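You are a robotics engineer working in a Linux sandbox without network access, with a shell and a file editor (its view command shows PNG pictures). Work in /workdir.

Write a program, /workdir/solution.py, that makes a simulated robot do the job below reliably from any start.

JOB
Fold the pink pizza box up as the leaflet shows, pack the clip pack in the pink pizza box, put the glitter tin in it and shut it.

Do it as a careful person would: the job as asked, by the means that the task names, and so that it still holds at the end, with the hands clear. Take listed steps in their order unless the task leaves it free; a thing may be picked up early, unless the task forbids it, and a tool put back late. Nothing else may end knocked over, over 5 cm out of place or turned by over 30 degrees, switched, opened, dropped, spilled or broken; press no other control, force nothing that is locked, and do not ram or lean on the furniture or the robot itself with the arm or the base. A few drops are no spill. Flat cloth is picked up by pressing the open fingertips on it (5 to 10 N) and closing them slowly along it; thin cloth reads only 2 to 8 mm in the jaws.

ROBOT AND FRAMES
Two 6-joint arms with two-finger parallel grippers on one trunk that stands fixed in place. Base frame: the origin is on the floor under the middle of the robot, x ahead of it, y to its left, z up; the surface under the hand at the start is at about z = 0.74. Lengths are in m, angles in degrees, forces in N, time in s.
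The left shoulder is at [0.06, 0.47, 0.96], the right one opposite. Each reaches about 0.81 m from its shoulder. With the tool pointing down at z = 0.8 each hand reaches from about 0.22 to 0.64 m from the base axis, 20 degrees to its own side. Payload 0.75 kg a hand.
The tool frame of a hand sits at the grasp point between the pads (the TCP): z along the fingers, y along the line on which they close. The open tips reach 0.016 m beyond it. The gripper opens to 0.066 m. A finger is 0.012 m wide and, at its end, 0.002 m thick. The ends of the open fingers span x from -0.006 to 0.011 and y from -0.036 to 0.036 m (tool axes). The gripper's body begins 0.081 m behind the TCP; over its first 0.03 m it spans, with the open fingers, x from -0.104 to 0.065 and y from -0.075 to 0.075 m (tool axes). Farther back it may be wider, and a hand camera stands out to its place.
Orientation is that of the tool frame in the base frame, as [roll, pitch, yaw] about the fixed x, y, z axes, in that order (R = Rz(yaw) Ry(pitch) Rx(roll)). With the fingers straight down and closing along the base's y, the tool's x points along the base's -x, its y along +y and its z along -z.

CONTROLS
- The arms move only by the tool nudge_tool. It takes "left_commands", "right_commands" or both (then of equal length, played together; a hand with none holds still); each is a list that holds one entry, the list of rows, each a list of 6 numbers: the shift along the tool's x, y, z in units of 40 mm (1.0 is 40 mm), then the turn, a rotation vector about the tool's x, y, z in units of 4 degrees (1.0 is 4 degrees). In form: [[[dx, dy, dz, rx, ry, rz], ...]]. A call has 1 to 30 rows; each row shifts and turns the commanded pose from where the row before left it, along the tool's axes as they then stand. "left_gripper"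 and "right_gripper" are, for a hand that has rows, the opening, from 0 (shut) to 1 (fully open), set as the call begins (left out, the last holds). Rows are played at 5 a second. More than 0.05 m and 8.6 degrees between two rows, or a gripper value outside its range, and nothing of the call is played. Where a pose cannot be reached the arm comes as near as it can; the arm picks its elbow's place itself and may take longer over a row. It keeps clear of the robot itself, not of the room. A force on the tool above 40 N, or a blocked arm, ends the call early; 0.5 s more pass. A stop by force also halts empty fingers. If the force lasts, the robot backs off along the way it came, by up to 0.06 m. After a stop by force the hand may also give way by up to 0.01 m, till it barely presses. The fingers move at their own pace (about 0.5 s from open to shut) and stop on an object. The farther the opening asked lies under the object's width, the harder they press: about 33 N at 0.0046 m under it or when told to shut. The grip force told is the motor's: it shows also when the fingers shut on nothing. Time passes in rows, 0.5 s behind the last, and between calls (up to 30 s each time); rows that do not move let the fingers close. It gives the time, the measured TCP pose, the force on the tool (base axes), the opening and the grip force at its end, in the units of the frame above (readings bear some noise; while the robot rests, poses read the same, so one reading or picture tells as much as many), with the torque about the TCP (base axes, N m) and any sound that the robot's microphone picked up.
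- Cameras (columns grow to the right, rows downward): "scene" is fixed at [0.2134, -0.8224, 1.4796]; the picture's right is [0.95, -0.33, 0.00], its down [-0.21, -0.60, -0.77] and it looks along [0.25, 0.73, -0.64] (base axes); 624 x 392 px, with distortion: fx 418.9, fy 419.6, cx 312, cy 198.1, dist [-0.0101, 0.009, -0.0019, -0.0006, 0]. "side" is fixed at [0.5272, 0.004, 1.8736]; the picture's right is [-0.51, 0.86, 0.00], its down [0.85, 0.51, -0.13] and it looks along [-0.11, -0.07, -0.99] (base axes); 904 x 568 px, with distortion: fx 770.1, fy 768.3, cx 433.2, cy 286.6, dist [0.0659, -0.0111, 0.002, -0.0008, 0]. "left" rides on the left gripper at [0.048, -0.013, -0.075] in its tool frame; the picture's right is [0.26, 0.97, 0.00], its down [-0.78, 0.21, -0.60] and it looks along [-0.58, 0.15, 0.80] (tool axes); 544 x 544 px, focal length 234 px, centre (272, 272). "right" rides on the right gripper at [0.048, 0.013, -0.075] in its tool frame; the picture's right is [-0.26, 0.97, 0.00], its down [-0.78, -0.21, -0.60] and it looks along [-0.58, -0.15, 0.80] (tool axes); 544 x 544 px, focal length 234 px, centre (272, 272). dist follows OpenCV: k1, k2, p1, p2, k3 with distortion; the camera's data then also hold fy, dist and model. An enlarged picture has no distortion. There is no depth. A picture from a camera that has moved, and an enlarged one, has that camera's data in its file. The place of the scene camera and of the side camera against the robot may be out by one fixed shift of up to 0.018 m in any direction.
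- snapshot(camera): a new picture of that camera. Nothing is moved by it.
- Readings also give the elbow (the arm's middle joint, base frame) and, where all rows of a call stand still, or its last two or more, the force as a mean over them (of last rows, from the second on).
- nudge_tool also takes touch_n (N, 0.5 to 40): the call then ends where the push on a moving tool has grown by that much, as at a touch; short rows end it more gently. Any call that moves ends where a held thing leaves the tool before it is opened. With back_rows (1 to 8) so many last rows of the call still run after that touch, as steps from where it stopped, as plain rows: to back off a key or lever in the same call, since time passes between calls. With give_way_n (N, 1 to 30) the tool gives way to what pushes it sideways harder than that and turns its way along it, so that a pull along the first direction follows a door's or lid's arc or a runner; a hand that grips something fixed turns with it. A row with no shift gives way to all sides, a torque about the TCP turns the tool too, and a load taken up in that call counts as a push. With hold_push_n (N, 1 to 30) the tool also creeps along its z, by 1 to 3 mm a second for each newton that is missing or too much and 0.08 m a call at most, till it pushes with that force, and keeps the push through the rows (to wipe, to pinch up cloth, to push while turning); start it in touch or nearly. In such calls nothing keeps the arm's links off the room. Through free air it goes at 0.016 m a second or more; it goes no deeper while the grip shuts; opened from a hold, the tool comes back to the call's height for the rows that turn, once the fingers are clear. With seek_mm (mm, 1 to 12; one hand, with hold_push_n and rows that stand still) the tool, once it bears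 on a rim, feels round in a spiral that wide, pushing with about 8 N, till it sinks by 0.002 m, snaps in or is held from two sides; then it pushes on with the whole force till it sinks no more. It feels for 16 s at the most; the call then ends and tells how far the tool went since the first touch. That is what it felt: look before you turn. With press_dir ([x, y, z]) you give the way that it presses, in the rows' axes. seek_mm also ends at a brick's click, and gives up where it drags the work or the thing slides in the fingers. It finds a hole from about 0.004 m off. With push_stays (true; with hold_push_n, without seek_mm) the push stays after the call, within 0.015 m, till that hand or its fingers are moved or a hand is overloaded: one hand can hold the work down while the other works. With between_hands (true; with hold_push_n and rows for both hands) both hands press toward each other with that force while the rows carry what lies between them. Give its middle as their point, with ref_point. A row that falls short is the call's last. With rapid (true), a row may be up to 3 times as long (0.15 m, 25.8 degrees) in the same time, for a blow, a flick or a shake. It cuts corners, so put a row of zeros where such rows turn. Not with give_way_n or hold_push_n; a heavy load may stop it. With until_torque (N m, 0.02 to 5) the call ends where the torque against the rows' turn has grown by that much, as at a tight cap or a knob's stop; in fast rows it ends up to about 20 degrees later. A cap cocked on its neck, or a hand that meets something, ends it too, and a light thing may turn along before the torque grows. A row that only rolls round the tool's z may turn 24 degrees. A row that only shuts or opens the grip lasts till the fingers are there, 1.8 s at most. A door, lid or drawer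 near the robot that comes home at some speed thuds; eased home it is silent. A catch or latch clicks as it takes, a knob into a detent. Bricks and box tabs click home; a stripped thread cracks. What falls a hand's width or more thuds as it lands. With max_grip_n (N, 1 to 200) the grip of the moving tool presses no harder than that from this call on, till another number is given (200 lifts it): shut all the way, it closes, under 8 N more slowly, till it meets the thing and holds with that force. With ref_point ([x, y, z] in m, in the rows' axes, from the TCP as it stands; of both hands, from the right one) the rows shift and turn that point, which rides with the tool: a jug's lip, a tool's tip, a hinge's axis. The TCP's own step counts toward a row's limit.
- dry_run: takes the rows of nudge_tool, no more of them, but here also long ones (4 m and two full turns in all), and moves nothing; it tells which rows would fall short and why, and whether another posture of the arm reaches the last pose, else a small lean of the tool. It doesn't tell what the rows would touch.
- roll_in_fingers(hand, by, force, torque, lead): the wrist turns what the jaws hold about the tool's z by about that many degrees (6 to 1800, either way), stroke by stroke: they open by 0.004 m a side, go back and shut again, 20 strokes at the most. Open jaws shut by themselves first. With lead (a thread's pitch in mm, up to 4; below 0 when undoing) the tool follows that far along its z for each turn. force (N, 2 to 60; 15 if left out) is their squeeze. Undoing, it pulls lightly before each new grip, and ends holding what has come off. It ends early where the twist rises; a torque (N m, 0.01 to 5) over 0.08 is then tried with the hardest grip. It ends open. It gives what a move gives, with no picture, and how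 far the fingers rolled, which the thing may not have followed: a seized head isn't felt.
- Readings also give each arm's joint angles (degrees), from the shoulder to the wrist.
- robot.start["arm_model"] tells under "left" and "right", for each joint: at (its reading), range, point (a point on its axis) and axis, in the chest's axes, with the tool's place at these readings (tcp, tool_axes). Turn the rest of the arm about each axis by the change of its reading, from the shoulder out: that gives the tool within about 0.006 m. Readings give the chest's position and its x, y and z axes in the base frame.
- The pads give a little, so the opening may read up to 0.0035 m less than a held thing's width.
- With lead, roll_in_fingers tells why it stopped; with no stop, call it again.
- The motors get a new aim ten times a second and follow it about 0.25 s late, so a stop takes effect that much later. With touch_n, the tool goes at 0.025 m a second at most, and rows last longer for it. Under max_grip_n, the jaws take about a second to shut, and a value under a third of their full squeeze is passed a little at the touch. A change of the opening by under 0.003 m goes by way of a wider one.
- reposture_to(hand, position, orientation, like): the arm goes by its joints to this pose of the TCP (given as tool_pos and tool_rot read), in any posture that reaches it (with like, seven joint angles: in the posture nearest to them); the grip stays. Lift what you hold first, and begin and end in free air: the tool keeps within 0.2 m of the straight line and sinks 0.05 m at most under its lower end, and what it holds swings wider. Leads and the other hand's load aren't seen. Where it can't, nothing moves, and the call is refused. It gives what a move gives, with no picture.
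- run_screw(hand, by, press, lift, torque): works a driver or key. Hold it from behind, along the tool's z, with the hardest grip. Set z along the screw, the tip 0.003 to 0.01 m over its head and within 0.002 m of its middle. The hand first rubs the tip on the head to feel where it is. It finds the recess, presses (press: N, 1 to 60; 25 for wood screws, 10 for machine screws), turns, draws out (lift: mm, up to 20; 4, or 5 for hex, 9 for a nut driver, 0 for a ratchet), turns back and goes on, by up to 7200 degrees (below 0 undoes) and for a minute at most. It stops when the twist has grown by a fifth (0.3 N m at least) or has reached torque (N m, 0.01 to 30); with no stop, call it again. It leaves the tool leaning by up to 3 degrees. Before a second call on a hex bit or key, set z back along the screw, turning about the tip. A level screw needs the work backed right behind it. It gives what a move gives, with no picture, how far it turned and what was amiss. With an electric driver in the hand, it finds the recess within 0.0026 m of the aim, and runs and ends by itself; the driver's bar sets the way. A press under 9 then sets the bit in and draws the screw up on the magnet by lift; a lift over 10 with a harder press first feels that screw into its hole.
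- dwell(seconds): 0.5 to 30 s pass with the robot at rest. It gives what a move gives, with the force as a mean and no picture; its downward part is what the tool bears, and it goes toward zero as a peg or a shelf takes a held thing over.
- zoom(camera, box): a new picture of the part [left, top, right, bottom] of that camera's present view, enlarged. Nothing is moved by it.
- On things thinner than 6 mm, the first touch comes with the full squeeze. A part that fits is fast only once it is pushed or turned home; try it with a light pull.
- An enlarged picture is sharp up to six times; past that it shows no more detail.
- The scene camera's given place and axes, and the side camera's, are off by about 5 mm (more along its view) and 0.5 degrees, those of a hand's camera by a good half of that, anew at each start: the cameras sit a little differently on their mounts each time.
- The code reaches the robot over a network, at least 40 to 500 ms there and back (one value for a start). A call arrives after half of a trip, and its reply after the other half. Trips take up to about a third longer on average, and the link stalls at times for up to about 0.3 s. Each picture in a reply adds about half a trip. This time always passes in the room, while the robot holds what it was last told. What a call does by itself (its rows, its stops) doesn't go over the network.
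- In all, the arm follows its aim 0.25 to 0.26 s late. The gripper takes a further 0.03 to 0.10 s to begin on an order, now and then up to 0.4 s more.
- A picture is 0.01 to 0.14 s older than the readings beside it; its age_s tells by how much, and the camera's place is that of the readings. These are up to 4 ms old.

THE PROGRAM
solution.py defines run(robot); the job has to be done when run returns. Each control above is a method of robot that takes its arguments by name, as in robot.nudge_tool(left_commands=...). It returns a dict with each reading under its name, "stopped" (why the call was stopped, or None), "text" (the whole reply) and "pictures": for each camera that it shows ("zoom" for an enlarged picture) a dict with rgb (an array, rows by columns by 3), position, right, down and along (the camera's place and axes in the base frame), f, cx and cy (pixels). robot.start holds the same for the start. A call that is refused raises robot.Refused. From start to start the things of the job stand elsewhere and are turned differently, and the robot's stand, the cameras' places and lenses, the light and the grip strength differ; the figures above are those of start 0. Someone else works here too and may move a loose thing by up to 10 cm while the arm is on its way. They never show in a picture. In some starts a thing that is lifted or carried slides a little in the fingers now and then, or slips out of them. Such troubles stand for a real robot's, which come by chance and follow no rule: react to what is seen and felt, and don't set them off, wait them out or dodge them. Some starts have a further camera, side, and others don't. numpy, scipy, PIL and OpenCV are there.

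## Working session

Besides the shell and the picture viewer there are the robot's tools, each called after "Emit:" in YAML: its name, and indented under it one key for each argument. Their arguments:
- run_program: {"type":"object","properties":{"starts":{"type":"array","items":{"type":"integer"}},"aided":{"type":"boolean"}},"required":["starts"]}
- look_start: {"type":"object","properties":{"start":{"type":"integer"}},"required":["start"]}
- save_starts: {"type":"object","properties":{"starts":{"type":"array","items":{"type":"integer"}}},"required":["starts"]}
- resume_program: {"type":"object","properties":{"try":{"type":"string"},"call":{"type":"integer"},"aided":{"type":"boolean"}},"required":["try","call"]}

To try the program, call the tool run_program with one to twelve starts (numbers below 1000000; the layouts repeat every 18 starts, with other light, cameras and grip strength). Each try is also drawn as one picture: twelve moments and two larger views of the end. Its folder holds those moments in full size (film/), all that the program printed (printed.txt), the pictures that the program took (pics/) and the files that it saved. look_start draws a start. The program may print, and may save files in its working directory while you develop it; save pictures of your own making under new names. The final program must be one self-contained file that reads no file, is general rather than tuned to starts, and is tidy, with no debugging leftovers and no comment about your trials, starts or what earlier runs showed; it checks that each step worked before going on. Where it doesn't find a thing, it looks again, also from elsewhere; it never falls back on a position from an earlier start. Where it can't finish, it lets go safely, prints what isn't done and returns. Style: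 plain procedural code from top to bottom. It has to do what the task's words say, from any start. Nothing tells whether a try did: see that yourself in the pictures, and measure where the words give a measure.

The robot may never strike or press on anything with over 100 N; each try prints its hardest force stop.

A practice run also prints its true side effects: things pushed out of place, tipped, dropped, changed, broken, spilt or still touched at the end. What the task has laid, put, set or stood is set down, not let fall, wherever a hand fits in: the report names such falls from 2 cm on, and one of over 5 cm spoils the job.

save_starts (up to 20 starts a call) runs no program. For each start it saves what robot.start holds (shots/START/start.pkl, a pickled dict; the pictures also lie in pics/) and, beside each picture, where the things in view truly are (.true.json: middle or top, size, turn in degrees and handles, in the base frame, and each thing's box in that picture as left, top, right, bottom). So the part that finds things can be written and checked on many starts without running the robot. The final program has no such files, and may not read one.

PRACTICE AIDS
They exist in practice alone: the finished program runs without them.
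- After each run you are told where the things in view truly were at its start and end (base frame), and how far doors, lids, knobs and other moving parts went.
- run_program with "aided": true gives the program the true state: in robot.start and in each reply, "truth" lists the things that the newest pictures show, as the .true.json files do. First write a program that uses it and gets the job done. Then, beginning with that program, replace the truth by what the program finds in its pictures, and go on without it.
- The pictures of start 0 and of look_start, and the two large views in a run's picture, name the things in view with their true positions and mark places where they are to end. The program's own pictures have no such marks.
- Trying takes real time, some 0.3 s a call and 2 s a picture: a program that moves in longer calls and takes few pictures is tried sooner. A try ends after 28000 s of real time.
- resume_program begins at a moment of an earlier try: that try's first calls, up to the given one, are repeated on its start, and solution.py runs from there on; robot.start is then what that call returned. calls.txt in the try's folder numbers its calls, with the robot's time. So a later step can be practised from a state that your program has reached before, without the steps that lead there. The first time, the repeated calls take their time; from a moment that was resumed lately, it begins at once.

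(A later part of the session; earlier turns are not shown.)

```bash
cd /workdir && cat src/arm.py src/box.py src/dbg.py
```

```text
"""Fold the pink pizza box, put the clip pack and the glitter tin in it, and shut it.

The hand cameras follow the box with a model of its panels and hinges. Card springs back, so each
crease is bent well past the angle at which it is to stay. Poses are pairs of fingertip position and
tool axes in the base frame; lengths are in m unless they are said to be in mm, angles in degrees.
"""
from itertools import cycle

import cv2
import numpy as np
from scipy.optimize import least_squares
from scipy.spatial.transform import Rotation

HANDS = ('left', 'right')
SIDE = {'left': 1, 'right': -1}
JOINTS = [0, 1, 3, 4, 5, 6]
OPEN = 0.066
# Friction play (rad) and stiffness (N m / rad) of the soft joints.
DEADBAND = np.radians([0.10, 0.07, 0.38, 0.14, 0.17, 0.15])
STIFFNESS = np.array([80.0, 240.0, 260.0, 65.0, 110.0, 30.0])
TIP = np.array([0.0025, 0.0, 0.016])
EX, EY, EZ = np.eye(3)
NO_PUSH = np.zeros((1, 3))
ARM = {}
WORLD = {}


class Setback(Exception):
    """A step did not work out; the message says why."""


def other(hand):
    return 'right' if hand == 'left' else 'left'


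def turn(vector):
    return cv2.Rodrigues(np.asarray(vector, float))[0]


def turn_of(matrix):
    return Rotation.from_matrix(matrix).as_rotvec()


def about(axis, degrees):
    return turn(np.asarray(axis, float) * np.radians(degrees))


def unit(vector):
    vector = np.asarray(vector, float)
    return vector / np.linalg.norm(vector)


def cross(a, b):
    return np.stack([a[..., 1] * b[..., 2] - a[..., 2] * b[..., 1],
                     a[..., 2] * b[..., 0] - a[..., 0] * b[..., 2],
                     a[..., 0] * b[..., 1] - a[..., 1] * b[..., 0]], -1)


def chain(hand, q):
    """Pose of the fingertips, and axis and point of each joint, at joint angles q."""
    arm = ARM[hand]
    R, t, axes, points = np.eye(3), np.zeros(3), [], []
    for axis, point, angle in zip(arm['axes'], arm['points'], q - arm['at']):
        axes.append(R @ axis)
        points.append(R @ point + t)
        step = turn(axis * angle)
        t = t + R @ (point - step @ point)
        R = R @ step
    return R @ arm['tip'] + t, R @ arm['tool'], np.array(axes), np.array(points)


def solve_joints(hand, pose, seed):
    """Joint angles for a fingertip pose, and by how much they miss it."""
    q = seed.copy()
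    for _ in range(40):
        p, R, axes, points = chain(hand, q)
        miss = np.r_[pose[0] - p, 0.3 * turn_of(pose[1] @ R.T)]
        if np.abs(miss).max() < 2e-6:
            break
        J = np.vstack([cross(axes, p - points).T, 0.3 * axes.T])
        step = np.linalg.solve(J.T @ J + 1e-6 * np.eye(6), J.T @ miss)
        stuck = np.clip(q + step * 1e-3, *ARM[hand]['limits']) == q
        if stuck.any():
            J = J * ~stuck
            step = np.linalg.solve(J.T @ J + 1e-3 * np.eye(6), J.T @ miss)
            if np.abs(step).max() < 1e-4:
                break
        q = np.clip(q + step * min(1, 0.3 / (np.abs(step).max() + 1e-12)), *ARM[hand]['limits'])
    return q, np.abs(miss).max()


def take_readings(reply):
    WORLD['clicked'] = WORLD['clicked'] or any('heard' in part and 'click' in part for part in reply['text'].split('\n'))
    for hand in HANDS:
        R = Rotation.from_euler('xyz', reply[hand + '_tool_rot'], degrees=True).as_matrix()
        read = np.radians(np.array(reply[hand + '_joint angles'])[JOINTS])
        fine, _ = solve_joints(hand, (np.array(reply[hand + '_tool_pos']) + R @ TIP, R), read)
        ARM[hand]['q'] = fine if np.abs(fine - read).max() < 0.004 else read
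        ARM[hand]['width'] = reply[hand + '_gripper_width']
        ARM[hand]['force'] = np.array(reply.get(hand + '_mean force', reply[hand + '_force']))


def set_up(robot):
    WORLD.update(robot=robot, clicked=False, overloads=0)
    chest = np.array(robot.start['chest position'])
    for hand in HANDS:
        model = robot.start['arm_model'][hand]
        axes = np.array(model['axis'])[JOINTS]
        tool = Rotation.from_matrix(np.array(model['tool_axes']).T).as_matrix()
        limits = np.radians(np.array(model['range'])[JOINTS].T + [[4], [-4]])
        limits[0, 2] = np.radians(24)
        ARM[hand] = {'at': np.radians(np.array(model['at'])[JOINTS]), 'tool': tool, 'limits': limits,
                     'axes': axes / np.linalg.norm(axes, axis=1)[:, None],
                     'points': np.array(model['point'])[JOINTS] + chest,
                     'tip': np.array(model['tcp']) + chest + tool @ TIP,
                     'offset': np.zeros(6), 'mount': np.zeros(6), 'foot': np.zeros(6), 'lean': np.zeros(6),
                     'push': np.zeros(3), 'grip': OPEN, 'holds': None, 'way down': []}
    take_readings(robot.start)
    for hand in HANDS:
        ARM[hand]['aim'] = ARM[hand]['q'].copy()
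        ARM[hand]['sent'] = ARM[hand]['q'].copy()


def true_pose(hand, q=None):
    """Calibrated fingertip pose at joint readings q (the present ones if left out)."""
    arm = ARM[hand]
    p, R = chain(hand, (arm['q'] if q is None else q) + arm['offset'])[:2]
    F, foot = turn(arm['foot'][3:]), arm['points'][1]
    return F @ (p - foot) + foot + arm['foot'][:3], F @ R


def joints_for(hand, pose, seed):
    """Joint readings at which the fingertips truly have this pose, and the miss."""
    arm = ARM[hand]
    F, foot = turn(arm['foot'][3:]), arm['points'][1]
    q, miss = solve_joints(hand, (F.T @ (pose[0] - arm['foot'][:3] - foot) + foot, F.T @ pose[1]), seed + arm['offset'])
    return q - arm['offset'], miss


def aimed(hand):
    return true_pose(hand, ARM[hand]['aim'])


def jump(hand, q):
    """Go to q by the joints; this also fixes the robot's commanded pose to a known one."""
    (p, R), robot = chain(hand, q)[:2], WORLD['robot']
    try:
        reply = robot.reposture_to(hand=hand, position=(p - R @ TIP).tolist(), like=np.insert(np.degrees(q), 2, 0.0).tolist(),
                                   orientation=Rotation.from_matrix(R).as_euler('xyz', degrees=True).tolist())
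    except robot.Refused as refusal:
        raise Setback(str(refusal))
    take_readings(reply)
    ARM[hand].update(aim=q.copy(), sent=q.copy(), lean=np.zeros(6), push=np.zeros(3))
    if reply['stopped']:
        start_afresh(hand)
        raise Setback('the %s hand met something on its way' % hand)


def order_for(hand, q, push):
    """The joint command that brings the arm to q, against its sag and friction, and makes the tips push."""
    arm = ARM[hand]
    p, _, axes, points = chain(hand, q)
    masses = ((0.8, (points[1] + points[2]) / 2, 2), (0.7, (points[2] + points[4]) / 2, 3),
              (0.9, 0.65 * points[4] + 0.35 * p, 3))
    weight = np.zeros(6)
    for mass, centre, joints in masses:
        weight[1:joints] += cross(axes, centre - points)[1:joints, 2] * mass * -9.8
    load = cross(axes, p - points) @ push
    band = DEADBAND + np.radians([0, 0.095 * abs(weight[1] + 0.5 * load[1]), 0, 0, 0, 0])
    arm['lean'] = np.clip(arm['lean'] + 6 * (q - arm['aim']) / band, -1, 1)
    arm['aim'] = q
    band[1:3] /= 1 + (push[2] / 16) ** 4
    return q + arm['lean'] * band - np.radians(0.13) * weight + load / STIFFNESS


def start_afresh(hand):
    """After a stop the robot holds the hand where it is."""
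    ARM[hand].update(aim=ARM[hand]['q'].copy(), lean=np.zeros(6), push=np.zeros(3))
    ARM[hand]['sent'] = order_for(hand, ARM[hand]['aim'], np.zeros(3))


def rows_between(hand, q, q2):
    """As few rows for nudge_tool as lead from one joint command to another."""
    for parts in range(1, 99):
        poses = [chain(hand, mark)[:2] for mark in np.linspace(q, q2, parts + 1)]
        rows = np.array([np.r_[R.T @ (p2 - R2 @ TIP - p + R @ TIP) / 0.04, np.degrees(turn_of(R.T @ R2)) / 4]
                         for (p, R), (p2, R2) in zip(poses, poses[1:])])
        if np.linalg.norm(rows[:, :3], axis=1).max() < 1.15 and np.linalg.norm(rows[:, 3:], axis=1).max() < 2.14:
            break
    return rows.tolist()


def play(hand, path, grip=None, rest=0, push=None, **options):
    """Play a joint path; push is the force of the tips at its end, or one force for each entry. False if it was cut short."""
    robot, arm, before, rows = WORLD['robot'], ARM[hand], dict(ARM[hand]), []
    forces = np.array(arm['push'] if push is None else push, float)
    if forces.ndim == 1:
        forces = np.linspace(arm['push'], forces, len(path) + 1)[1:]
    for k in range(len(path) + rest):
        order = order_for(hand, path[min(k, len(path) - 1)], forces[min(k, len(forces) - 1)])
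        rows += rows_between(hand, arm['sent'], order)
        arm.update(sent=order, push=forces[-1])
    if grip is not None:
        grip = float(np.clip(grip, 0, OPEN))
        if abs(grip - arm['grip']) > 0.0032 or grip > arm['width'] + 0.005:
            arm['grip'], options[hand + '_gripper'] = grip, grip / OPEN
    for first in range(0, len(rows), 30):
        try:
            reply = robot.nudge_tool(**{hand + '_commands': [rows[first:first + 30]]}, **options)
        except robot.Refused as refusal:
            arm.update(before)
            raise Setback(str(refusal))
        options.pop(hand + '_gripper', None)
        take_readings(reply)
        if reply['stopped'] or 'out of reach' in reply['text']:
            start_afresh(hand)
            if reply['stopped']:
                WORLD['overloads'] += 'force' in reply['stopped']
                aim, force = ARM[other(hand)]['aim'], ARM[other(hand)]['push']
                start_afresh(other(hand))
                for _ in range(4 if force.any() else 0):
                    if play(other(hand), [aim], push=force):
                        break
            return False
    return True


def line(hand, poses, step, twist):
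    """Joint path along straight lines through fingertip poses."""
    q, (p, R), path = ARM[hand]['aim'], aimed(hand), []
    for p2, R2 in poses:
        spin = turn_of(R2 @ R.T)
        count = int(np.ceil(max(1, np.linalg.norm(p2 - p) / step, np.degrees(np.linalg.norm(spin)) / twist) - 1e-3))
        for k in range(1, count + 1):
            q, miss = joints_for(hand, (p + (p2 - p) * k / count, turn(spin * k / count) @ R), q)
            if miss > 0.015:
                raise Setback('the %s hand cannot get there' % hand)
            path.append(q)
        p, R = p2, R2
    return path


def move(hand, poses, step=0.02, twist=6.0, **options):
    return play(hand, line(hand, poses, step, twist), **options)


def follow(hand, poses, forces, **options):
    """One row for each pose, with the tips pushing as given."""
    return play(hand, line(hand, poses, 1, 90), push=np.array(forces), **options)


def posture(hand, pose):
    """Joint angles for a pose with the elbow up and the wrist not flipped, or None."""
    out = radial(hand, pose[0])
    for roll in (0, -100, 100):
        seed = np.radians([-SIDE[hand] * np.degrees(np.arctan2(out[1], out[0])), 25, 85, 0, 55, roll])
        q, miss = joints_for(hand, pose, seed)
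        if miss < 0.001 and abs(q[3]) < np.radians(110):
            return q
    return None


def ease(hand, poses):
    """How well the arm gets through these poses: 1 when far from a stretched elbow or straight wrist, under 0 not at all."""
    q, worst = posture(hand, poses[0]), 1.0
    if q is None:
        return -9.0
    for pose in poses:
        before = q
        q, miss = joints_for(hand, pose, q)
        if miss > 0.001 or q[4] * before[4] < 0:
            return -5.0
        angles = np.degrees(q)
        worst = min(worst, (abs(angles[4]) - 4) / 14, (angles[2] - 24) / 12, (66 - angles[1]) / 6,
                    (168 - max(abs(angles[3]), abs(angles[5]))) / 15)
    return worst


def tool_axes(pointing, camera_side):
    """Tool orientation from the way the fingers point and the side on which the camera sits."""
    z = unit(pointing)
    x = unit(camera_side - z * (z @ camera_side))
    return np.column_stack([x, np.cross(z, x), z])


def radial(hand, point):
    return unit((np.asarray(point) - ARM[hand]['points'][1]) * [1, 1, 0])


def leaning(hand, point, tilt, roll=0.0, skew=0.0):
    """Orientation with the fingers down, tilted away from the shoulder and rolled about themselves."""
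    out = about(EZ, skew) @ radial(hand, point)
    R = tool_axes(out * np.sin(np.radians(tilt)) - EZ * np.cos(np.radians(tilt)), -out)
    return R @ about(EZ, roll)


TABLE = 0.74
SIGNS = {'far': 1, 'near': -1}


def mirrored(points, side):
    return [(side * u, v) for u, v in points]


def both_halves(points):
    return points + mirrored(points, -1)[::-1]


# The blank in mm: u runs away from the robot, v toward the front wall. Parent, hinge point, hinge axis, outline.
PANELS = {
    'base': (None, None, None, both_halves([(101.5, -106.5), (101.5, 106.5)])),
    'front': ('base', (0, 106.5), (1, 0), both_halves([(101.5, 106.5), (103, 114), (103, 155.7)])),
    'top': ('front', (0, 155.7), (1, 0), both_halves([(99, 155.7), (99, 162.4)])),
    'inner': ('top', (0, 162.4), (1, 0),
              both_halves([(99, 162.4), (96, 209.5), (73, 209.5), (71, 212.5), (41, 212.5), (39, 209.5)])),
    'back': ('base', (0, -106.5), (-1, 0), both_halves([(102, -155.8), (102, -106.5)])),
    'lid': ('back', (0, -155.8), (-1, 0), both_halves([(98, -359), (98, -155.8)])),
    'flap': ('lid', (0, -359), (-1, 0), both_halves([(81, -400.5), (93, -359)]))}
for NAME, SIGN in SIGNS.items():
    PANELS[NAME] = ('base', (SIGN * 101.5, 0), (0, -SIGN),
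                    mirrored([(101.5, -103.2), (150.7, -103.2), (150.7, 103.2), (101.5, 103.2)], SIGN))
    PANELS[NAME + ' front ear'] = (NAME, (0, 103.2), (1, 0),
                                   mirrored([(104.5, 103.2), (149, 103.2), (149, 143.5), (139, 163), (104.5, 163)], SIGN))
    PANELS[NAME + ' back ear'] = (NAME, (0, -103.2), (-1, 0),
                                  mirrored([(104.5, -103.2), (104.5, -159.5), (139, -159.5), (149, -139), (149, -103.2)], SIGN))
    PANELS[NAME + ' wing'] = ('lid', (SIGN * 97, 0), (0, -SIGN),
                              mirrored([(98, -162), (98, -352), (138.5, -337), (138.5, -207), (131, -191), (122, -178),
                                        (113, -168.5), (106, -163.5)], SIGN))
HINGES = list(PANELS)[1:]
# Where the middle of the base lies (x, y, heading in rad) and how far each hinge is bent, as last seen.
BOX = {'pose': np.zeros(3), 'angles': dict.fromkeys(HINGES, 0.0)}


def way(u, v, z):
    """A direction of the box in the base frame."""
    return turn([0, 0, BOX['pose'][2]]) @ np.array([u, v, z], float)


def at(u, v, z):
    """A point given in mm from the middle of the box, in the base frame."""
    return way(u, v, z) / 1000 + [BOX['pose'][0], BOX['pose'][1], TABLE]


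def frames(pose, angles):
    """For each panel, the matrix and offset that take a point of the flat blank (mm) to the base frame."""
    found = {'base': (turn([0, 0, pose[2]]) / 1000, np.array([pose[0], pose[1], TABLE]))}
    for name, (parent, point, axis, _) in PANELS.items():
        if parent:
            (M, t), hinge, R = found[parent], np.r_[point, 1.5], about(np.r_[axis, 0], angles.get(name, 0))
            found[name] = (M @ R, t + M @ (hinge - R @ hinge))
    return found


def on(panel, point, changes=None):
    """Where a point of the flat blank is, with the hinges as last seen but for these changes."""
    M, t = frames(BOX['pose'], {**BOX['angles'], **(changes or {})})[panel]
    return M @ np.array(point, float) + t


def box_height():
    return max(on(name, (u, v, 1.5))[2] for name, panel in PANELS.items() for u, v in panel[3]) - TABLE


def carried(pose, goal):
    """Where a pose comes to lie when it moves with the box to a new place."""
    spin = turn([0, 0, goal[2] - BOX['pose'][2]])
    return spin @ (pose[0] - at(0, 0, 0)) + [goal[0], goal[1], TABLE], spin @ pose[1]


# ---- development wrapper (not part of the final program)
import pickle, time, base64, sys, builtins, traceback, copy
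np.set_printoptions(precision=1,suppress=True,linewidth=200)
SHORT={'right side':'near','left side':'far','right front ear':'near front ear','left front ear':'far front ear','right back ear':'near back ear','left back ear':'far back ear','front wall':'front','wall top':'top','inner wall':'inner','back wall':'back','lid':'lid','right lid wing':'near wing','left lid wing':'far wing','lid flap':'flap'}
DBG={'said':{},'reply':{},'true':{}}
def ab(k): return k if ' ' not in k else ''.join(w[0] for w in k.split())
def true_angles(truth): return {SHORT[t['name'][15:]]:t['now'] for t in truth if 'now' in t and t['name'][15:] in SHORT}
def true_box(truth):
    b=[t for t in truth if t['name']=='pink pizza box']
    return (b[0]['centre'],b[0]['yaw'],b[0]['tilt']) if b else None
def local(p):
    b=BOX['pose']; return turn([0,0,-b[2]])@(p-[b[0],b[1],TABLE])*1000
_LOGF=open('log.txt','w')
def log(*a): builtins.print(*a,file=_LOGF,flush=True)
def print(*a):
    log('!!',*a); builtins.print(*a)
    if sys.exc_info()[0]: log('!!   '+' > '.join(f.name for f in traceback.extract_tb(sys.exc_info()[2]) if f.name[0]!='_'))
def caller(skip=('move','follow','play','_p','caller','say','_j','_u','_f','_e','<genexpr>')):
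    f=sys._getframe()
    while f.f_code.co_name in skip: f=f.f_back
    return f.f_code.co_name
def say(tag,h):
    r=DBG['reply']; I=lambda v:','.join('%.0f'%x for x in v); truth=r.get('truth',[])
    s='%s n%d t%.0f %s %s e%s F%s w%.1f '%(tag,WORLD['robot'].n,r['time'],h[0],I(local(true_pose(h)[0])),I(local(true_pose(h)[0])-local(aimed(h)[0])),I(turn([0,0,-BOX['pose'][2]])@ARM[h]['force']),1000*ARM[h]['width'])
    ta=true_angles(truth); old=DBG['said']
    s+=' '.join('%s=%.0f'%(ab(k),v) for k,v in sorted(ta.items()) if abs(v-old.get(k,0))>1)
    old.update({k:v for k,v in ta.items() if abs(v-old.get(k,0))>1}); b=true_box(truth)
    if b: s+=' B%d,%d,%.0f'%(*(np.array(b[0][:2])*1000),b[1]%360-180)+(' z%d tilt%d'%(b[0][2]*1000-741,b[2]) if b[2] or b[0][2]>.743 else '')
    if ARM[h]['holds'] in GOODS or tag in('stow',): s+=''.join(' %s%s'%(t['name'][0],I(np.r_[local(np.array(t['centre'])),t.get('tilt',0)])) for t in truth if t['name'] in GOODS)
    log(s)
class Counted:
    def __init__(s,r,n): s.r=r; s.n=n; s.start=r.start; s.Refused=r.Refused; s.is_fake=type(r).__name__=='R'
    def __getattr__(s,k):
        def _c(**kw):
            if DBG['reply'].get('time',0)>1450: raise SystemExit('dev time limit')
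            s.n+=1; r=getattr(s.r,k)(**kw)
            if k=='snapshot':
                DBG['truth']=r.get('truth',[])
                if not s.is_fake: pickle.dump((kw,{c:{a:b for a,b in p.items() if a!='rgb'} for c,p in r['pictures'].items()},r.get('truth'),ARM,BOX),open('snap%03d.pkl'%s.n,'wb'))
            else:
                DBG['reply']=r; odd=[l[:110] for l in r['text'].split('\n') if 'out of reach' in l or 'heard' in l]
                if r['stopped'] or odd: log('CUT' if r['stopped'] else 'NOTE','n%d'%s.n,(r['stopped'] or '')[11:85],*odd)
            return r
        return _c
_play,_jump,_update,_track,_set_up,_find,_easiest,_cal=play,jump,update_box,track,set_up,find_good,easiest,calibrate
def _p(hand,*a,**k):
    ok=_play(hand,*a,**k); say(caller(),hand); return ok
def _t(*a):
    DBG['seen']=_track(*a); return DBG['seen']
def _u(shot,groups,slack):
    t=time.process_time(); old=dict(BOX['angles']); ok=_update(shot,groups,slack); s=DBG['seen']; ta=true_angles(DBG['truth']); b=true_box(DBG['truth']); sd=dict(zip(HINGES,np.sqrt(np.diag(s['covariance']))[9:]))
    loose=[n for g in groups for n in g[0]]
    if not WORLD['robot'].is_fake: pickle.dump((groups,slack),open('look%03d.pkl'%WORLD['robot'].n,'wb'))
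    log('SEEN' if ok else 'UNSEEN','n%d'%WORLD['robot'].n,shot['hand'][0],'%d/%d'%(s['matched'].sum(),s['expected'].sum()),'P%d,%d,%.0f'%(*(s['pose'][:2]*1000),np.degrees(s['pose'][2])),'d%.0f,%.0f'%tuple((s['pose'][:2]-b[0][:2])*1000) if b else '',
        ' '.join('%s=%.0f%s%s'%(ab(n),s['angles'][n],'(%.0f)'%ta[n] if n in ta else '','~%.0f'%sd[n] if sd[n]>2.5 else '') for n in HINGES if n in loose or abs(s['angles'][n]-ta.get(n,old[n]))>4),'%.1fs'%(time.process_time()-t))
    return ok
def _f(shot,name,*a):
    r=_find(shot,name,*a); t=[x for x in DBG['truth'] if x['name']==name]
    log('GOOD n%d'%WORLD['robot'].n,name,r and (r[0][:2]*1000,round(r[1])),t and (np.array(t[0]['centre'])*1000,t[0]['yaw']+90,t[0].get('tilt'))); return r
def _e(hand,choices,shared=None,least=-1.0):
    c=_easiest(hand,choices,shared,least); r=1000*min(room(hand,p) for p in c[:shared]); e=ease(hand,c)
    if r<8 or e<.5: log('TIGHT',hand,caller(),[x[0] is c for x in choices].index(True),'room %.0f ease %.2f'%(r,e))
    return c
def _k(shots):
    t=time.process_time(); n=_cal(shots); b=true_box(WORLD['robot'].start.get('truth',[])); log('CAL',n,BOX['pose']*[1000,1000,57.3],b and (np.array(b[0])*1000,b[1]%360-180),'%.0fs'%(time.process_time()-t)); return n
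play,update_box,track,find_good,easiest,calibrate=_p,_u,_t,_f,_e,_k
def _wrap(f):
    def _s(attempt):
        f(attempt); pickle.dump((f.__name__,WORLD['robot'].n,ARM,BOX,{k:v for k,v in WORLD.items() if k!='robot'}),open('cp_%s.pkl'%f.__name__,'wb')); log('CP',f.__name__,WORLD['robot'].n,'t%.0f'%DBG['reply'].get('time',0))
    _s.name=f.__name__; return _s
STEPS[:]=[(_wrap(f),w) for f,w in STEPS]
def set_up(robot):
    DBG['reply']=robot.start
    if RESUME:
        name,n,a,b,w=pickle.loads(base64.b64decode(RESUME)); ARM.update(a); BOX.update(b); WORLD.update(w); del STEPS[:[f.name for f,_ in STEPS].index(name)+1]
        WORLD['robot']=Counted(robot,n)
    else: _set_up(robot); WORLD['robot']=Counted(robot,0)
```

```bash
cd /workdir && grep -n -i -E "setback|STEP|stop" runs/048_start252/log.txt | head -60; echo; cat runs/048_start252/printed.txt | head -20
```

```text
204:!! Setback at the front ears: the left hand met something on its way.

Setback at the front ears: the left hand met something on its way.
The box is folded, packed and shut.
```

```bash
cd /workdir && sed -n 1,260p runs/048_start252/log.txt | cut -c1-170
```

```text
CAL 5 [444.8 -88.7  24.1] (array([438., -91., 741.]), 24.0) 3s
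CAL 6 [443.6 -88.6  24.3] (array([438., -91., 741.]), 24.0) 3s
CP find_blank 26 t30
stand_on n29 t46 l 0,184,8 e0,-1,2 F-1,5,6 w66.1  B439,-92,24
stand_on n30 t47 l 0,184,8 e0,-1,1 F-3,3,20 w66.1  B439,-92,24
stand_on n31 t48 l 0,184,8 e0,-1,1 F-1,2,22 w66.1  B439,-92,24
SEEN n33 r 197/208 P445,-90,24 d6,2  0.1s
bear n34 t52 r -122,-61,14 e0,-1,-1 F1,-0,1 w65.9  B439,-92,24
bear n35 t54 r -122,-61,3 e0,-1,0 F-5,-2,22 w65.2  B439,-92,24
first_stroke n36 t56 r -122,-61,3 e-1,-1,0 F-14,-2,25 w55.3  B439,-92,24
first_stroke n37 t58 r -115,-61,19 e1,-1,-0 F-16,-3,27 w52.5 near=40 B440,-92,24
ease_off n38 t60 r -115,-61,19 e-1,-1,-1 F-4,-3,10 w52.5  B440,-92,24
ease_off n39 t61 r -121,-61,16 e1,-1,-1 F4,-0,4 w65.9 near=17 B441,-91,25
ease_off n40 t62 r -124,-61,54 e0,-1,0 F3,-0,-2 w66.1  B441,-91,25
rise n41 t64 r -123,-60,128 e1,0,-2 F-0,0,-2 w66.1  B441,-91,25
SEEN n42 r 193/205 P447,-89,25 d6,2 near=12(17)~4 0.2s
bear n43 t67 r -126,-60,16 e-1,-0,1 F-0,1,1 w66.1  B441,-91,25
bear n44 t68 r -127,-61,3 e-2,-1,1 F-6,-2,23 w65.2  B441,-91,25
stroke n45 t70 r -120,-61,3 e0,-1,0 F-3,-1,23 w52.1  B441,-91,25
stroke n46 t72 r -113,-62,21 e-3,-2,1 F-9,-2,27 w45.8 near=65 B441,-91,25
ease_off n47 t73 r -115,-61,20 e-6,-1,-1 F-14,-4,16 w44.5 near=64 B441,-91,25
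ease_off n48 t75 r -122,-62,19 e-0,-2,-1 F1,-0,6 w65.3 near=32 B445,-89,25
ease_off n49 t76 r -125,-60,54 e-0,-0,0 F2,1,-1 w66.0  B445,-89,25
rise n50 t78 r -126,-60,128 e-1,-0,-2 F-1,1,-2 w66.0  B445,-89,25
SEEN n51 r 153/160 P450,-87,25 d6,2 near=31(32) 0.2s
bear n52 t80 r -119,-61,17 e-0,-1,-0 F1,-1,1 w66.0  B445,-89,25
bear n53 t82 r -119,-61,5 e-0,-1,0 F-7,-1,24 w65.5  B445,-89,25
stroke n54 t84 r -114,-61,5 e0,-1,0 F-2,0,21 w54.6  B445,-89,25
stroke n55 t86 r -100,-61,18 e2,-1,-2 F-3,1,20 w32.5 near=98 B444,-89,25
stroke n56 t87 r -95,-61,11 e-1,-1,-1 F-2,-1,23 w12.7 near=120 B444,-89,25
stroke n57 t88 r -95,-61,8 e-8,-1,1 F-16,-2,29 w2.4 near=134 B444,-89,25
ease_off n58 t89 r -94,-61,8 e-7,-1,-1 F-7,-2,9 w3.1 near=132 B446,-89,25
ease_off n59 t91 r -114,-62,19 e3,-2,-1 F6,1,2 w65.7 near=72 B449,-87,26
ease_off n60 t92 r -119,-60,55 e-0,-0,-1 F3,-1,-1 w65.8  B448,-88,26
rise n61 t94 r -121,-59,127 e-2,1,-3 F0,1,-2 w65.8  B448,-88,26
SEEN n62 r 138/139 P453,-85,26 d6,3 near=72(72) nfe=-12(-0)~8 nbe=-1(-0) 0.3s
rise n63 t97 l -4,187,107 e0,1,-3 F0,0,-3 w66.1  B447,-86,26
hold_wall n65 t102 r -104,-36,30 e0,-1,-2 F-1,0,1 w49.6  B447,-86,26
hold_wall n66 t104 r -102,-36,31 e2,-1,-1 F0,-0,3 w2.0 near=88 B447,-85,26
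hold_wall n67 t106 r -199,-51,31 e-1,-1,-1 F2,-0,-2 w2.0 near=90 B396,-187,-3
hold_wall n68 t107 r -105,-37,31 e-1,-2,-1 F2,1,-2 w2.0  B396,-188,-3
release n69 t108 r -105,-36,32 e-0,-1,-0 F2,1,-2 w66.2 near=72 B396,-188,-3
release n70 t110 r -103,-53,60 e1,-0,-2 F2,2,-1 w66.2  B396,-188,-3
rise n71 t111 r -104,-54,109 e-0,-1,-1 F-0,0,-2 w66.2  B396,-188,-3
stand_on n73 t114 l 1,185,9 e1,-0,2 F-3,3,5 w65.7  B396,-188,-3
stand_on n74 t115 l 1,184,8 e1,-1,1 F-5,6,20 w66.1  B397,-189,-3
stand_on n75 t116 l 1,184,8 e1,-1,1 F-3,5,27 w66.1  B397,-189,-3
rise n76 t117 r -105,-55,129 e-1,-2,-1 F-0,0,-2 w66.2  B397,-189,-3
SEEN n78 r 133/150 P402,-186,-3 d6,2 near=72(72) nfe=-1(-0) nbe=-0(-0) 0.3s
bear n79 t122 r -92,-60,15 e0,-0,0 F1,-0,1 w66.2  B397,-189,-3
bear n80 t124 r -92,-61,3 e-0,-1,1 F-3,-4,23 w65.7  B397,-189,-3
stroke n81 t125 r -85,-61,3 e3,-1,0 F-0,-2,21 w51.6  B397,-189,-3
stroke n82 t127 r -74,-62,18 e3,-2,-1 F-2,-2,21 w39.3 near=119 B397,-189,-3
stroke n83 t128 r -72,-62,14 e-1,-2,-0 F-2,-3,23 w24.8 near=138 nbe=-5 nfe=-5 B397,-189,-3
stroke n84 t129 r -71,-61,13 e-5,-1,3 F-7,-7,28 w20.0 near=144 nbe=-16 nfe=-15 B397,-189,-3
stroke n85 t130 r -71,-61,12 e-10,-1,6 F-13,-8,36 w18.2 near=147 nbe=-27 nfe=-27 B397,-189,-3
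ease_off n86 t132 r -71,-61,12 e-5,-1,-0 F-8,-4,16 w17.7 near=149 nbe=-39 nfe=-39 B397,-189,-3
ease_off n87 t134 r -78,-61,17 e-1,-1,-1 F0,0,5 w41.5 near=108 nbe=-15 nfe=-15 B400,-188,-3
ease_off n88 t135 r -87,-61,19 e2,-1,-1 F2,2,5 w65.4 near=85 B403,-188,-2
ease_off n89 t136 r -92,-59,54 e0,1,-0 F2,2,-2 w66.2  B403,-188,-2
rise n90 t138 r -93,-61,128 e-1,-1,-2 F1,0,-2 w66.2  B403,-188,-2
SEEN n91 r 149/178 P408,-185,-2 d6,3 near=84(85) nfe=-14(-15) nbe=-16(-15) 1.4s
bear n92 t142 r -82,-60,15 e0,0,0 F0,0,1 w66.2  B403,-188,-2
bear n93 t144 r -83,-61,3 e0,-1,0 F-4,-2,26 w65.5  B403,-188,-2
stroke n94 t145 r -76,-61,4 e2,-1,1 F-2,-3,20 w52.2 near=88 B403,-188,-2
stroke n95 t148 r -64,-61,17 e2,-1,-1 F-1,-2,20 w36.3 near=134 B403,-188,-2
stroke n96 t149 r -63,-61,14 e-4,-1,2 F-7,-4,23 w23.1 near=149 nbe=-35 nfe=-35 B403,-188,-2
CUT n97 row 2 (right hand): the force on the tool passed its limit at 40 N (the re
stroke n98 t152 l 8,181,8 e5,1,2 F6,-4,12 w66.0 near=160 nbe=-75 nfe=-74 B403,-188,-2
stroke n98 t152 r -65,-60,13 e-1,0,1 F-1,-2,10 w7.5  B403,-188,-2
ease_off n99 t154 r -62,-60,11 e-9,-0,2 F-13,-7,27 w13.3 nbe=-78 nfe=-78 B403,-188,-2
ease_off n100 t155 r -64,-59,15 e1,1,-1 F-0,1,8 w36.0 near=124 nbe=-41 nfe=-40 B410,-186,-1
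ease_off n101 t156 r -75,-59,19 e5,1,-1 F4,4,5 w65.8 near=94 B413,-185,0
ease_off n102 t158 r -83,-60,50 e1,-0,-4 F2,2,-1 w65.8  B413,-185,0
rise n103 t160 r -83,-61,126 e0,-1,-4 F0,1,-2 w65.8  B413,-185,0
SEEN n104 r 239/261 P419,-181,0 d6,3 near=93(94) nfe=-40(-40) nbe=-40(-41) 0.8s
rise n105 t163 l -1,177,106 e-0,0,-4 F-1,-0,-3 w66.1  B411,-184,0
TIGHT right hold_wall 3 room 3 ease 1.00
hold_wall n107 t166 r -102,-37,32 e-0,-2,-0 F-1,-2,1 w49.8  B411,-184,0
hold_wall n108 t168 r -100,-36,32 e2,-1,-0 F-1,-1,1 w1.9 near=90 B414,-184,0
hold_wall n109 t170 r -159,-44,32 e2,-1,-0 F3,1,-1 w1.9  B355,-192,1
hold_wall n110 t171 r -100,-37,31 e1,-2,-1 F2,1,-1 w1.9  B355,-192,1
release n111 t172 r -101,-37,31 e0,-2,-1 F1,1,-2 w66.1  B355,-192,1
release n112 t173 r -102,-53,60 e-0,-0,-2 F2,2,-2 w66.1  B355,-192,1
rise n113 t174 r -100,-54,109 e1,-1,-1 F-0,-1,-1 w66.1  B355,-192,1
stand_on n115 t177 l -0,186,9 e-0,1,2 F-2,3,6 w66.1  B355,-193,1
stand_on n116 t178 l 0,185,8 e0,-0,2 F-4,7,22 w66.1  B355,-193,1
stand_on n117 t179 l 0,184,8 e0,-1,1 F-5,8,24 w66.1  B356,-194,1
rise n118 t180 r -101,-54,129 e1,-1,-1 F1,0,-1 w66.1  B356,-194,1
SEEN n120 r 129/136 P361,-191,1 d5,2  0.1s
bear n121 t185 r 122,-60,14 e-0,-0,-1 F1,-0,1 w66.1  B356,-194,1
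bear n122 t186 r 121,-61,3 e-1,-1,0 F-1,-2,23 w66.1  B356,-194,1
first_stroke n123 t188 r 124,-61,3 e3,-1,1 F12,1,28 w59.7  B356,-194,1
first_stroke n124 t191 r 117,-61,21 e2,-1,1 F8,-1,32 w54.1 far=42 B356,-194,1
ease_off n125 t192 r 112,-63,19 e-3,-3,-2 F2,1,0 w46.5 far=17 B354,-194,0
ease_off n126 t194 r 119,-62,16 e-3,-2,-1 F-10,-5,21 w66.0  B354,-195,0
ease_off n127 t195 r 124,-60,53 e-1,0,-1 F-3,-2,1 w66.0  B354,-195,0
rise n128 t197 r 123,-60,128 e-2,-0,-2 F-0,0,-3 w66.0  B354,-195,0
SEEN n129 r 170/173 P358,-192,0 d5,3 far=15(17) 0.2s
bear n130 t200 r 124,-60,14 e0,-0,-0 F1,0,1 w66.0  B354,-195,0
bear n131 t201 r 123,-60,3 e-1,-0,0 F-1,-1,26 w66.0  B354,-195,0
stroke n132 t202 r 120,-60,3 e-0,-0,0 F-1,-0,20 w57.5  B354,-195,0
stroke n133 t205 r 114,-61,21 e4,-1,0 F7,3,16 w45.1 far=64 B352,-195,0
CUT n134 row 1 (right hand): the held thing left the tool; the commanded pose is no
ease_off n135 t207 l 1,185,8 e-1,-3,2 F-2,0,16 w66.1 far=56 B347,-197,-2
ease_off n135 t207 r 112,-65,21 e-0,0,0 F-0,-2,-0 w44.5  B347,-197,-2
ease_off n136 t209 r 123,-59,20 e1,1,1 F-3,-1,0 w66.0 far=30 B347,-197,-2
ease_off n137 t210 r 125,-58,53 e1,2,-1 F-4,-2,1 w66.0  B347,-197,-2
rise n138 t212 r 124,-58,130 e-0,2,0 F1,-0,-2 w66.0  B347,-197,-2
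SEEN n139 r 93/97 P352,-194,-2 d6,3 far=30(30) 0.1s
bear n140 t214 r 121,-59,14 e2,1,-1 F0,1,2 w66.0  B347,-197,-2
bear n141 t216 r 121,-60,3 e2,0,1 F1,0,24 w66.0  B347,-197,-2
stroke n142 t217 r 115,-60,3 e-0,-0,0 F-2,-2,22 w53.9  B347,-197,-2
stroke n143 t220 r 109,-62,18 e7,-2,1 F7,1,18 w37.0 far=75 B341,-197,-3
stroke n144 t221 r 108,-62,20 e14,-2,9 F8,2,23 w35.5 far=78 B341,-197,-3
ease_off n145 t223 r 105,-62,20 e6,-2,2 F7,4,4 w35.4 far=82 B341,-197,-3
ease_off n146 t225 r 116,-62,19 e-0,-2,-1 F-9,-5,18 w65.3 far=43 B340,-197,-4
ease_off n147 t226 r 121,-60,54 e2,0,0 F-3,-2,0 w65.5  B340,-197,-4
rise n148 t228 r 119,-60,129 e0,-0,-1 F-0,-1,-2 w65.5  B340,-197,-4
SEEN n149 r 93/95 P345,-195,-3 d6,1 far=44(43) ffe=0(0) fbe=2(0) 0.2s
bear n150 t231 r 114,-59,16 e2,1,1 F1,-0,1 w65.5  B340,-197,-4
bear n151 t232 r 113,-59,4 e1,1,1 F-0,1,24 w66.0  B340,-197,-4
stroke n152 t234 r 106,-59,3 e-2,1,0 F-3,-2,23 w52.3 far=45 B340,-197,-4
stroke n153 t236 r 92,-58,15 e-1,2,-0 F-6,-3,27 w29.3 far=110 B340,-197,-4
stroke n154 t237 r 88,-58,11 e2,2,1 F2,2,20 w12.5 far=134 B340,-197,-4
stroke n155 t238 r 91,-58,12 e9,2,5 F7,3,21 w6.1 far=136 fbe=-2 ffe=-2 B340,-197,-4
ease_off n156 t240 r 91,-58,12 e9,2,4 F8,3,9 w6.1  B340,-197,-4
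ease_off n157 t241 r 96,-60,15 e2,-0,-0 F-0,-0,4 w35.7 far=94 fbe=-1 B338,-197,-4
ease_off n158 t243 r 108,-60,19 e-1,0,-1 F-4,-2,15 w65.2 far=75 B337,-197,-4
ease_off n159 t244 r 113,-59,53 e1,1,-1 F-3,-1,1 w65.8  B337,-197,-4
rise n160 t246 r 113,-58,130 e1,2,-0 F0,0,-1 w65.8  B337,-197,-4
SEEN n161 r 91/93 P343,-194,-4 d6,2 far=75(75) ffe=-2(-1) fbe=-1(-1) 0.2s
bear n162 t248 r 91,-60,15 e2,0,1 F1,0,1 w65.8  B337,-197,-4
bear n163 t250 r 91,-60,3 e2,0,0 F-0,-1,22 w65.8  B337,-197,-4
stroke n164 t251 r 84,-60,3 e-1,0,0 F-2,-2,24 w51.2  B337,-197,-4
stroke n165 t253 r 74,-59,19 e0,1,-0 F-5,-2,26 w40.0 far=122 B338,-197,-4
stroke n166 t255 r 71,-59,15 e4,1,1 F4,2,20 w25.0 far=140 fbe=-7 ffe=-7 B338,-197,-4
stroke n167 t256 r 72,-59,15 e9,1,5 F9,3,21 w19.5 far=143 fbe=-14 ffe=-14 B338,-197,-4
stroke n168 t257 r 73,-59,15 e16,1,10 F10,2,26 w15.5 far=146 fbe=-21 ffe=-21 B337,-197,-4
ease_off n169 t258 r 69,-60,16 e8,0,4 F9,4,7 w16.2 fbe=-24 ffe=-24 B335,-198,-5
ease_off n170 t259 r 74,-61,17 e1,-1,-0 F-0,-2,7 w40.0 far=114 fbe=-6 ffe=-6 B333,-198,-5
ease_off n171 t261 r 85,-61,20 e-0,-1,-0 F-3,-2,4 w65.7 far=84 B333,-198,-5
ease_off n172 t262 r 90,-59,54 e1,1,-0 F-2,-2,1 w65.8  B333,-198,-5
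rise n173 t264 r 90,-59,129 e1,1,-1 F-1,0,-2 w65.8  B333,-198,-5
SEEN n174 r 93/99 P339,-195,-5 d6,3 far=84(84) ffe=-6(-6)~8 fbe=-6(-6) 0.3s
bear n175 t267 r 83,-59,15 e1,1,-0 F0,-1,1 w65.8  B333,-198,-5
bear n176 t268 r 83,-60,3 e-0,-0,1 F-1,-2,25 w65.8  B333,-198,-5
stroke n177 t270 r 77,-60,3 e-2,-0,0 F-3,-2,21 w54.4 far=87 B333,-198,-5
stroke n178 t272 r 65,-59,18 e-2,1,-0 F-7,-4,26 w39.0 far=133 B334,-198,-5
stroke n179 t273 r 67,-59,16 e7,1,4 F6,3,20 w22.6 far=146 fbe=-21 ffe=-21 B334,-198,-5
stroke n180 t275 r 68,-59,17 e17,1,13 F13,2,24 w15.5 far=150 fbe=-30 ffe=-30 B334,-198,-5
ease_off n181 t277 r 65,-60,17 e9,-0,6 F9,2,6 w15.2 fbe=-34 ffe=-33 B331,-198,-6
ease_off n182 t278 r 68,-60,17 e1,-0,-0 F1,-1,7 w41.0 far=122 fbe=-12 ffe=-12 B330,-198,-6
ease_off n183 t279 r 79,-61,20 e-1,-1,-0 F1,0,2 w66.0 far=88 B330,-198,-6
ease_off n184 t281 r 85,-60,54 e1,-0,-0 F-1,-0,-0 w66.0  B330,-198,-6
rise n185 t282 r 83,-60,128 e0,-0,-2 F0,0,-0 w66.0  B330,-198,-6
SEEN n186 r 102/113 P336,-196,-6 d6,2 far=88(88) ffe=-6(-12)~8 fbe=-13(-12) 0.3s
rise n187 t285 l 2,194,106 e-1,1,-4 F-0,-0,-2 w66.1  B331,-196,-6
SEEN n189 r 237/250 P337,-192,-6 d6,3 far=87(88) ffe=-2(-12) near=89(89) 0.2s
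CP side_walls 189 t287
rise n190 t288 l 3,191,114 e-1,2,-4 F-0,0,-2 w66.1  B331,-196,-6
SEEN n192 l 185/197 P338,-194,-6 d7,2 ffe=-2(-12) nfe=-40(-40) 0.2s
hold_wall n194 t295 r 101,-36,31 e-0,-1,-1 F-2,-1,1 w49.9  B331,-196,-6
hold_wall n195 t296 r 102,-35,31 e0,-0,-1 F-2,-1,1 w1.5 far=89 B332,-195,-6
hold_wall n196 t298 r 168,-21,31 e-0,1,-1 F-4,-1,2 w1.5  B399,-190,-5
hold_wall n197 t299 r 101,-34,31 e-0,1,-1 F-4,-1,2 w1.5  B399,-190,-5
release n198 t301 r 101,-34,31 e-0,1,-1 F0,-0,0 w65.6 far=88 B399,-190,-5
release n199 t302 r 101,-53,61 e-1,0,-1 F3,1,-1 w65.6  B399,-190,-5
rise n200 t303 r 100,-52,109 e-2,1,-1 F-1,0,-2 w65.6  B399,-190,-5
SEEN n202 l 246/262 P405,-188,-4 d6,2 ffe=-2(-12) 0.1s
hold_wall n204 t308 r -103,-36,31 e-1,-1,-1 F-1,-1,1 w49.4  B399,-190,-5
hold_wall n205 t310 r -101,-35,31 e0,-0,-1 F-1,-1,1 w1.9  B400,-190,-5
hold_wall n206 t311 r -101,-35,31 e1,-0,-1 F-2,-2,18 w1.9  B400,-189,-5
SEEN n207 l 239/261 P407,-187,-4 d7,2 ffe=-2(-12) nfe=-40(-40) 0.3s
fold_ear n209 t316 l -135,100,31 e0,1,-1 F0,0,1 w0.2  B400,-189,-5
fold_ear n210 t319 l -75,66,29 e-4,-2,-1 F-1,5,2 w0.2 nfe=172 B400,-189,-5
fold_ear n211 t321 l -64,116,88 e-0,0,-2 F3,-4,-1 w0.2 nfe=91 B400,-189,-5
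rise n212 t322 l -65,117,115 e-1,2,-3 F0,0,-2 w0.2  B400,-189,-5
open_jaws n214 t326 l -56,183,169 e-1,1,-9 F2,-3,-0 w65.9  B400,-189,-5
SEEN n215 l 246/266 P407,-187,-4 d8,2 ffe=-2(-12) nfe=90(90) 0.3s
SEEN n216 l 274/285 P407,-187,-4 d8,2 ffe=-13(-12) 0.2s
release n217 t329 r -105,-37,26 e-1,-1,-6 F0,0,-2 w65.4  B400,-189,-5
release n218 t330 r -103,-54,60 e0,1,-2 F2,2,-2 w65.4  B400,-189,-5
rise n219 t331 r -104,-55,88 e-0,-0,-2 F1,-0,-2 w65.4  B400,-189,-5
hold_wall n221 t335 r 100,-34,30 e-2,1,-2 F-3,-2,2 w49.8  B400,-189,-5
hold_wall n222 t336 r 100,-33,30 e-1,2,-2 F-3,-1,2 w1.9 far=89 B400,-189,-5
hold_wall n223 t338 r 32,-47,31 e-0,-2,-1 F2,0,-2 w1.9  B329,-205,-1
hold_wall n224 t339 r 100,-38,30 e-1,-3,-2 F1,0,8 w1.9  B328,-205,-1
SEEN n226 l 177/222 P335,-203,-1 d7,2 ffe=-12(-12) 1.1s
TIGHT left fold_ear 79 room 49 ease 0.43
fold_ear n228 t346 l 141,120,38 e2,4,-0 F-6,9,5 w10.1 ffe=-31 B336,-206,-5
fold_ear n229 t350 l 147,99,39 e63,40,13 F-9,30,19 w9.4 far=93 ffe=-25 B347,-230,-5
fold_ear n230 t351 l 95,127,41 e18,24,-49 F13,-13,-7 w6.9 far=96 ffe=-30 B327,-225,8
CUT n231 row 2 (left hand): the arm was blocked; the commanded pose is now the meas
rise n232 t354 r 100,-35,29 e-2,-4,-3 F-6,-3,16 w3.8  B326,-221,8
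rise n232 t354 l 93,131,41 e2,1,-0 F2,-2,-3 w6.1  B326,-221,8
CUT n233 row 4 (left hand): the arm was blocked; the commanded pose is now the meas
rise n234 t357 r 94,-25,29 e-8,6,-3 F-1,3,4 w3.8 ffe=-28 B320,-215,9
rise n234 t357 l 82,141,41 e1,0,0 F1,-1,-2 w5.1  B320,-215,9
CUT n235 row 4 (left hand): the arm was blocked; the commanded pose is now the meas
rise n236 t360 r 90,-16,32 e-11,14,0 F-6,3,15 w3.8 back=3 ffe=-26 B316,-207,11 z5 tilt2
rise n236 t360 l 72,149,52 e2,1,0 F2,-2,-4 w4.1  B316,-207,11 z5 tilt2
CUT n237 ft hand): the force on the tool passed its limit at 50 N (the readings are
!! Setback at the front ears: the left hand met something on its way.
!!   run > front_ears > look > fly > jump
release n238 t363 l 39,167,70 e-3,-2,1 F-0,0,-1 w66.2 far=91 ffe=-30 front=-1 lid=2 near=92 B307,-168,5 z10 tilt4
release n239 t364 l 35,173,102 e-4,-3,-1 F3,-5,-0 w66.2  B306,-169,6 z10 tilt4
rise n240 t365 l 34,175,107 e-5,-1,-3 F1,0,-2 w66.2  B306,-169,6 z9 tilt4
rise n241 t366 l 35,174,118 e-5,-2,-3 F-0,-0,-3 w66.2  B306,-169,6 z9 tilt4
release n243 t370 r 80,12,41 e-21,42,9 F1,0,-2 w66.0 back=0 far=88 front=-0 lid=0 B305,-169,6
release n244 t371 r 83,-5,77 e-19,43,15 F2,1,-2 w66.0  B305,-169,6
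rise n245 t372 r 80,-9,125 e-21,40,15 F0,-1,-2 w66.0  B305,-169,6
rise n246 t373 r 80,-8,135 e-22,40,15 F-0,1,-3 w66.0  B305,-169,6
UNSEEN n249 l 35/228 P331,-202,-1 d26,-33 ffe=-12(-30) nfe=-31(90)~4 1.1s
UNSEEN n251 l 42/267 P341,-197,-0 d36,-28 ffe=-12(-30) nfe=-6(90)~8 1.3s
UNSEEN n253 l 21/161 P332,-204,-1 d28,-35 ffe=-12(-30) nfe=-25(90)~4 1.0s
UNSEEN n255 l 65/234 P339,-197,1 d34,-28 ffe=-12(-30) nfe=-30(90)~3 1.3s
UNSEEN n257 l 12/155 P335,-207,-2 d30,-38 ffe=-12(-30) nfe=-47(90)~4 0.9s
SEEN n257 l 196/218 P312,-167,6 d8,1 ffe=-12(-30) nfe=90(90) 0.2s
SEEN n259 l 227/232 P311,-167,6 d7,1 ffe=-32(-30) 0.2s
hold_wall n261 t404 r 100,-36,30 e-1,-1,-2 F-1,-1,1 w50.0  B305,-169,6
hold_wall n262 t405 r 102,-35,30 e0,0,-2 F-2,-1,1 w2.0 far=89 B306,-169,6
hold_wall n263 t407 r 116,-80,30 e-1,-0,-2 F3,1,-2 w2.0  B327,-201,0
hold_wall n264 t408 r 100,-35,30 e-1,-0,-2 F3,2,7 w2.0  B327,-201,0
SEEN n266 l 194/240 P334,-200,-0 d8,1 ffe=-32(-30) 1.2s
TIGHT left fold_ear 79 room 50 ease 0.49
fold_ear n268 t415 l 145,102,37 e-1,1,-5 F-3,4,2 w0.0  B327,-202,0
fold_ear n269 t418 l 90,62,23 e4,4,-3 F-5,7,2 w0.0 ffe=172 B327,-202,0
fold_ear n270 t420 l 79,105,89 e1,-0,-1 F3,-4,-1 w0.0 ffe=90 B327,-202,0
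rise n271 t421 l 77,107,115 e-1,2,-3 F-0,-1,-3 w0.0  B327,-202,0
open_jaws n273 t425 l -40,194,168 e-0,2,-10 F1,-0,-1 w65.9  B327,-202,0
UNSEEN n274 l 186/227 P334,-201,-0 d8,1 ffe=102(89)~8 1.0s
SEEN n276 l 245/260 P333,-201,-0 d7,1 ffe=89(89) 0.2s
CP front_ears 276 t429
SEEN n278 l 184/230 P334,-201,-0 d7,1 front=-0(0) top=-0(-0)~6 inner=-0(0)~6 1.6s
hold_wall n279 t434 r 100,-35,30 e-3,-2,-2 F2,1,5 w2.0  B327,-202,0
SEEN n280 l 185/229 P334,-201,-0 d7,1  0.4s
raise_front n282 t439 r 92,-35,77 e-2,-2,-2 F4,1,-1 w2.0 far=86 B327,-202,-1 z23 tilt14
raise_front n283 t441 l 42,204,12 e2,4,-3 F-3,6,2 w0.0  B328,-205,-1 z23 tilt14
raise_front n284 t442 r 102,-37,31 e-1,-4,-1 F-3,-2,2 w2.0 far=90 front=10 inner=5 top=5 B328,-204,0
raise_front n285 t444 r 102,-37,30 e-0,-4,-2 F-2,-4,18 w2.0  B328,-204,0
raise_front n286 t446 l 39,119,88 e-1,3,-2 F-4,6,1 w0.0 front=78 inner=6 top=7 B329,-204,-1
raise_front n287 t448 l 41,195,99 e1,1,-1 F3,-3,-2 w0.0 front=37 inner=1 top=1 B329,-204,-1
rise n288 t449 l 40,196,116 e-0,2,-2 F-1,-0,-3 w0.0  B329,-204,-1
open_jaws n290 t452 l -41,194,167 e-1,3,-11 F-0,0,-2 w66.0  B329,-204,-1
SEEN n291 l 184/219 P336,-203,-0 d8,0 front=36(37) top=2(1)~6 inner=2(1)~5 1.7s
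CP front_wall 291 t452
hold_wall n292 t456 r 100,68,31 e-3,-2,-1 F-3,-2,0 w2.0  B330,-104,1
hold_wall n293 t457 r 98,-32,30 e-2,-2,-2 F-6,-5,19 w2.0  B330,-105,1
release n294 t459 r 97,-33,23 e-3,-3,-9 F-1,-1,-1 w66.0 far=88 B330,-105,1
release n295 t460 r 101,-49,61 e1,-1,-1 F4,2,-2 w66.0  B330,-105,1
rise n296 t461 r 100,-50,108 e-0,-1,-2 F0,-1,-2 w66.0  B330,-105,1
stand_on n298 t464 r 1,-46,9 e1,-1,2 F-3,-3,5 w66.0  B330,-104,0
stand_on n299 t465 r 2,-46,8 e2,-1,2 F-6,-6,21 w66.0  B331,-103,0
stand_on n300 t466 r 2,-46,8 e2,-1,1 F-3,-4,25 w66.0  B331,-103,0
SEEN n302 l 187/202 P336,-102,1 d6,0 front=35(36) top=2(1)~5 inner=2(1)~6 0.3s
roll_front n304 t473 l 0,228,40 e0,2,-2 F-2,2,0 w50.0  B331,-103,0
roll_front n305 t474 l 2,109,66 e2,3,-2 F-2,7,6 w49.8 front=91 inner=13 top=22 B331,-103,0
roll_front n306 t476 l 2,102,60 e2,2,-0 F-1,4,6 w50.3 top=38 B331,-103,0
roll_front n307 t477 l 2,99,56 e2,-0,1 F1,3,6 w50.7 top=52 B331,-103,0
```

```bash
cd /workdir && cat dev/inject2.py; ls runs/048_start252 | grep -v -E "snap|look" 
```

```text
# staged: the far wall's strokes count as out of reach once it is half up; some starts also get a setback there
_stroke_tool=stroke_tool
def stroke_tool(hand,inner,out,steps,least):
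    if steps[0,0]>38 and not DBG.get('towed'):
        DBG['towed']=True; log('STAGED tow at %.0f'%steps[0,0]); raise Setback('staged')
    return _stroke_tool(hand,inner,out,steps,least)
_stroke_plan=stroke_plan
def stroke_plan(length,rest,inset,goal):
    if BOX['pose'][0]>.325: DBG['towed']=DBG['set back']=True
    return _stroke_plan(length,rest,inset,goal if DBG.get('towed') else min(goal,98))
_hold_wall=hold_wall
def hold_wall(hand,wall,*a):
    if not DBG.get('set back'):
        DBG['set back']=True
        if int(BOX['pose'][0]*1e6)%2 or BOX['pose'][0]<.27: raise Setback('staged')
    return _hold_wall(hand,wall,*a)
calls.txt
cp_back_ears.pkl
cp_back_wall.pkl
cp_clip_pack.pkl
cp_find_blank.pkl
cp_front_ears.pkl
cp_front_wall.pkl
cp_glitter_tin.pkl
cp_inner_wall.pkl
cp_lid.pkl
cp_side_walls.pkl
cp_wings_and_flap.pkl
film
film.png
log.txt
pics
printed.txt
solution.py
```

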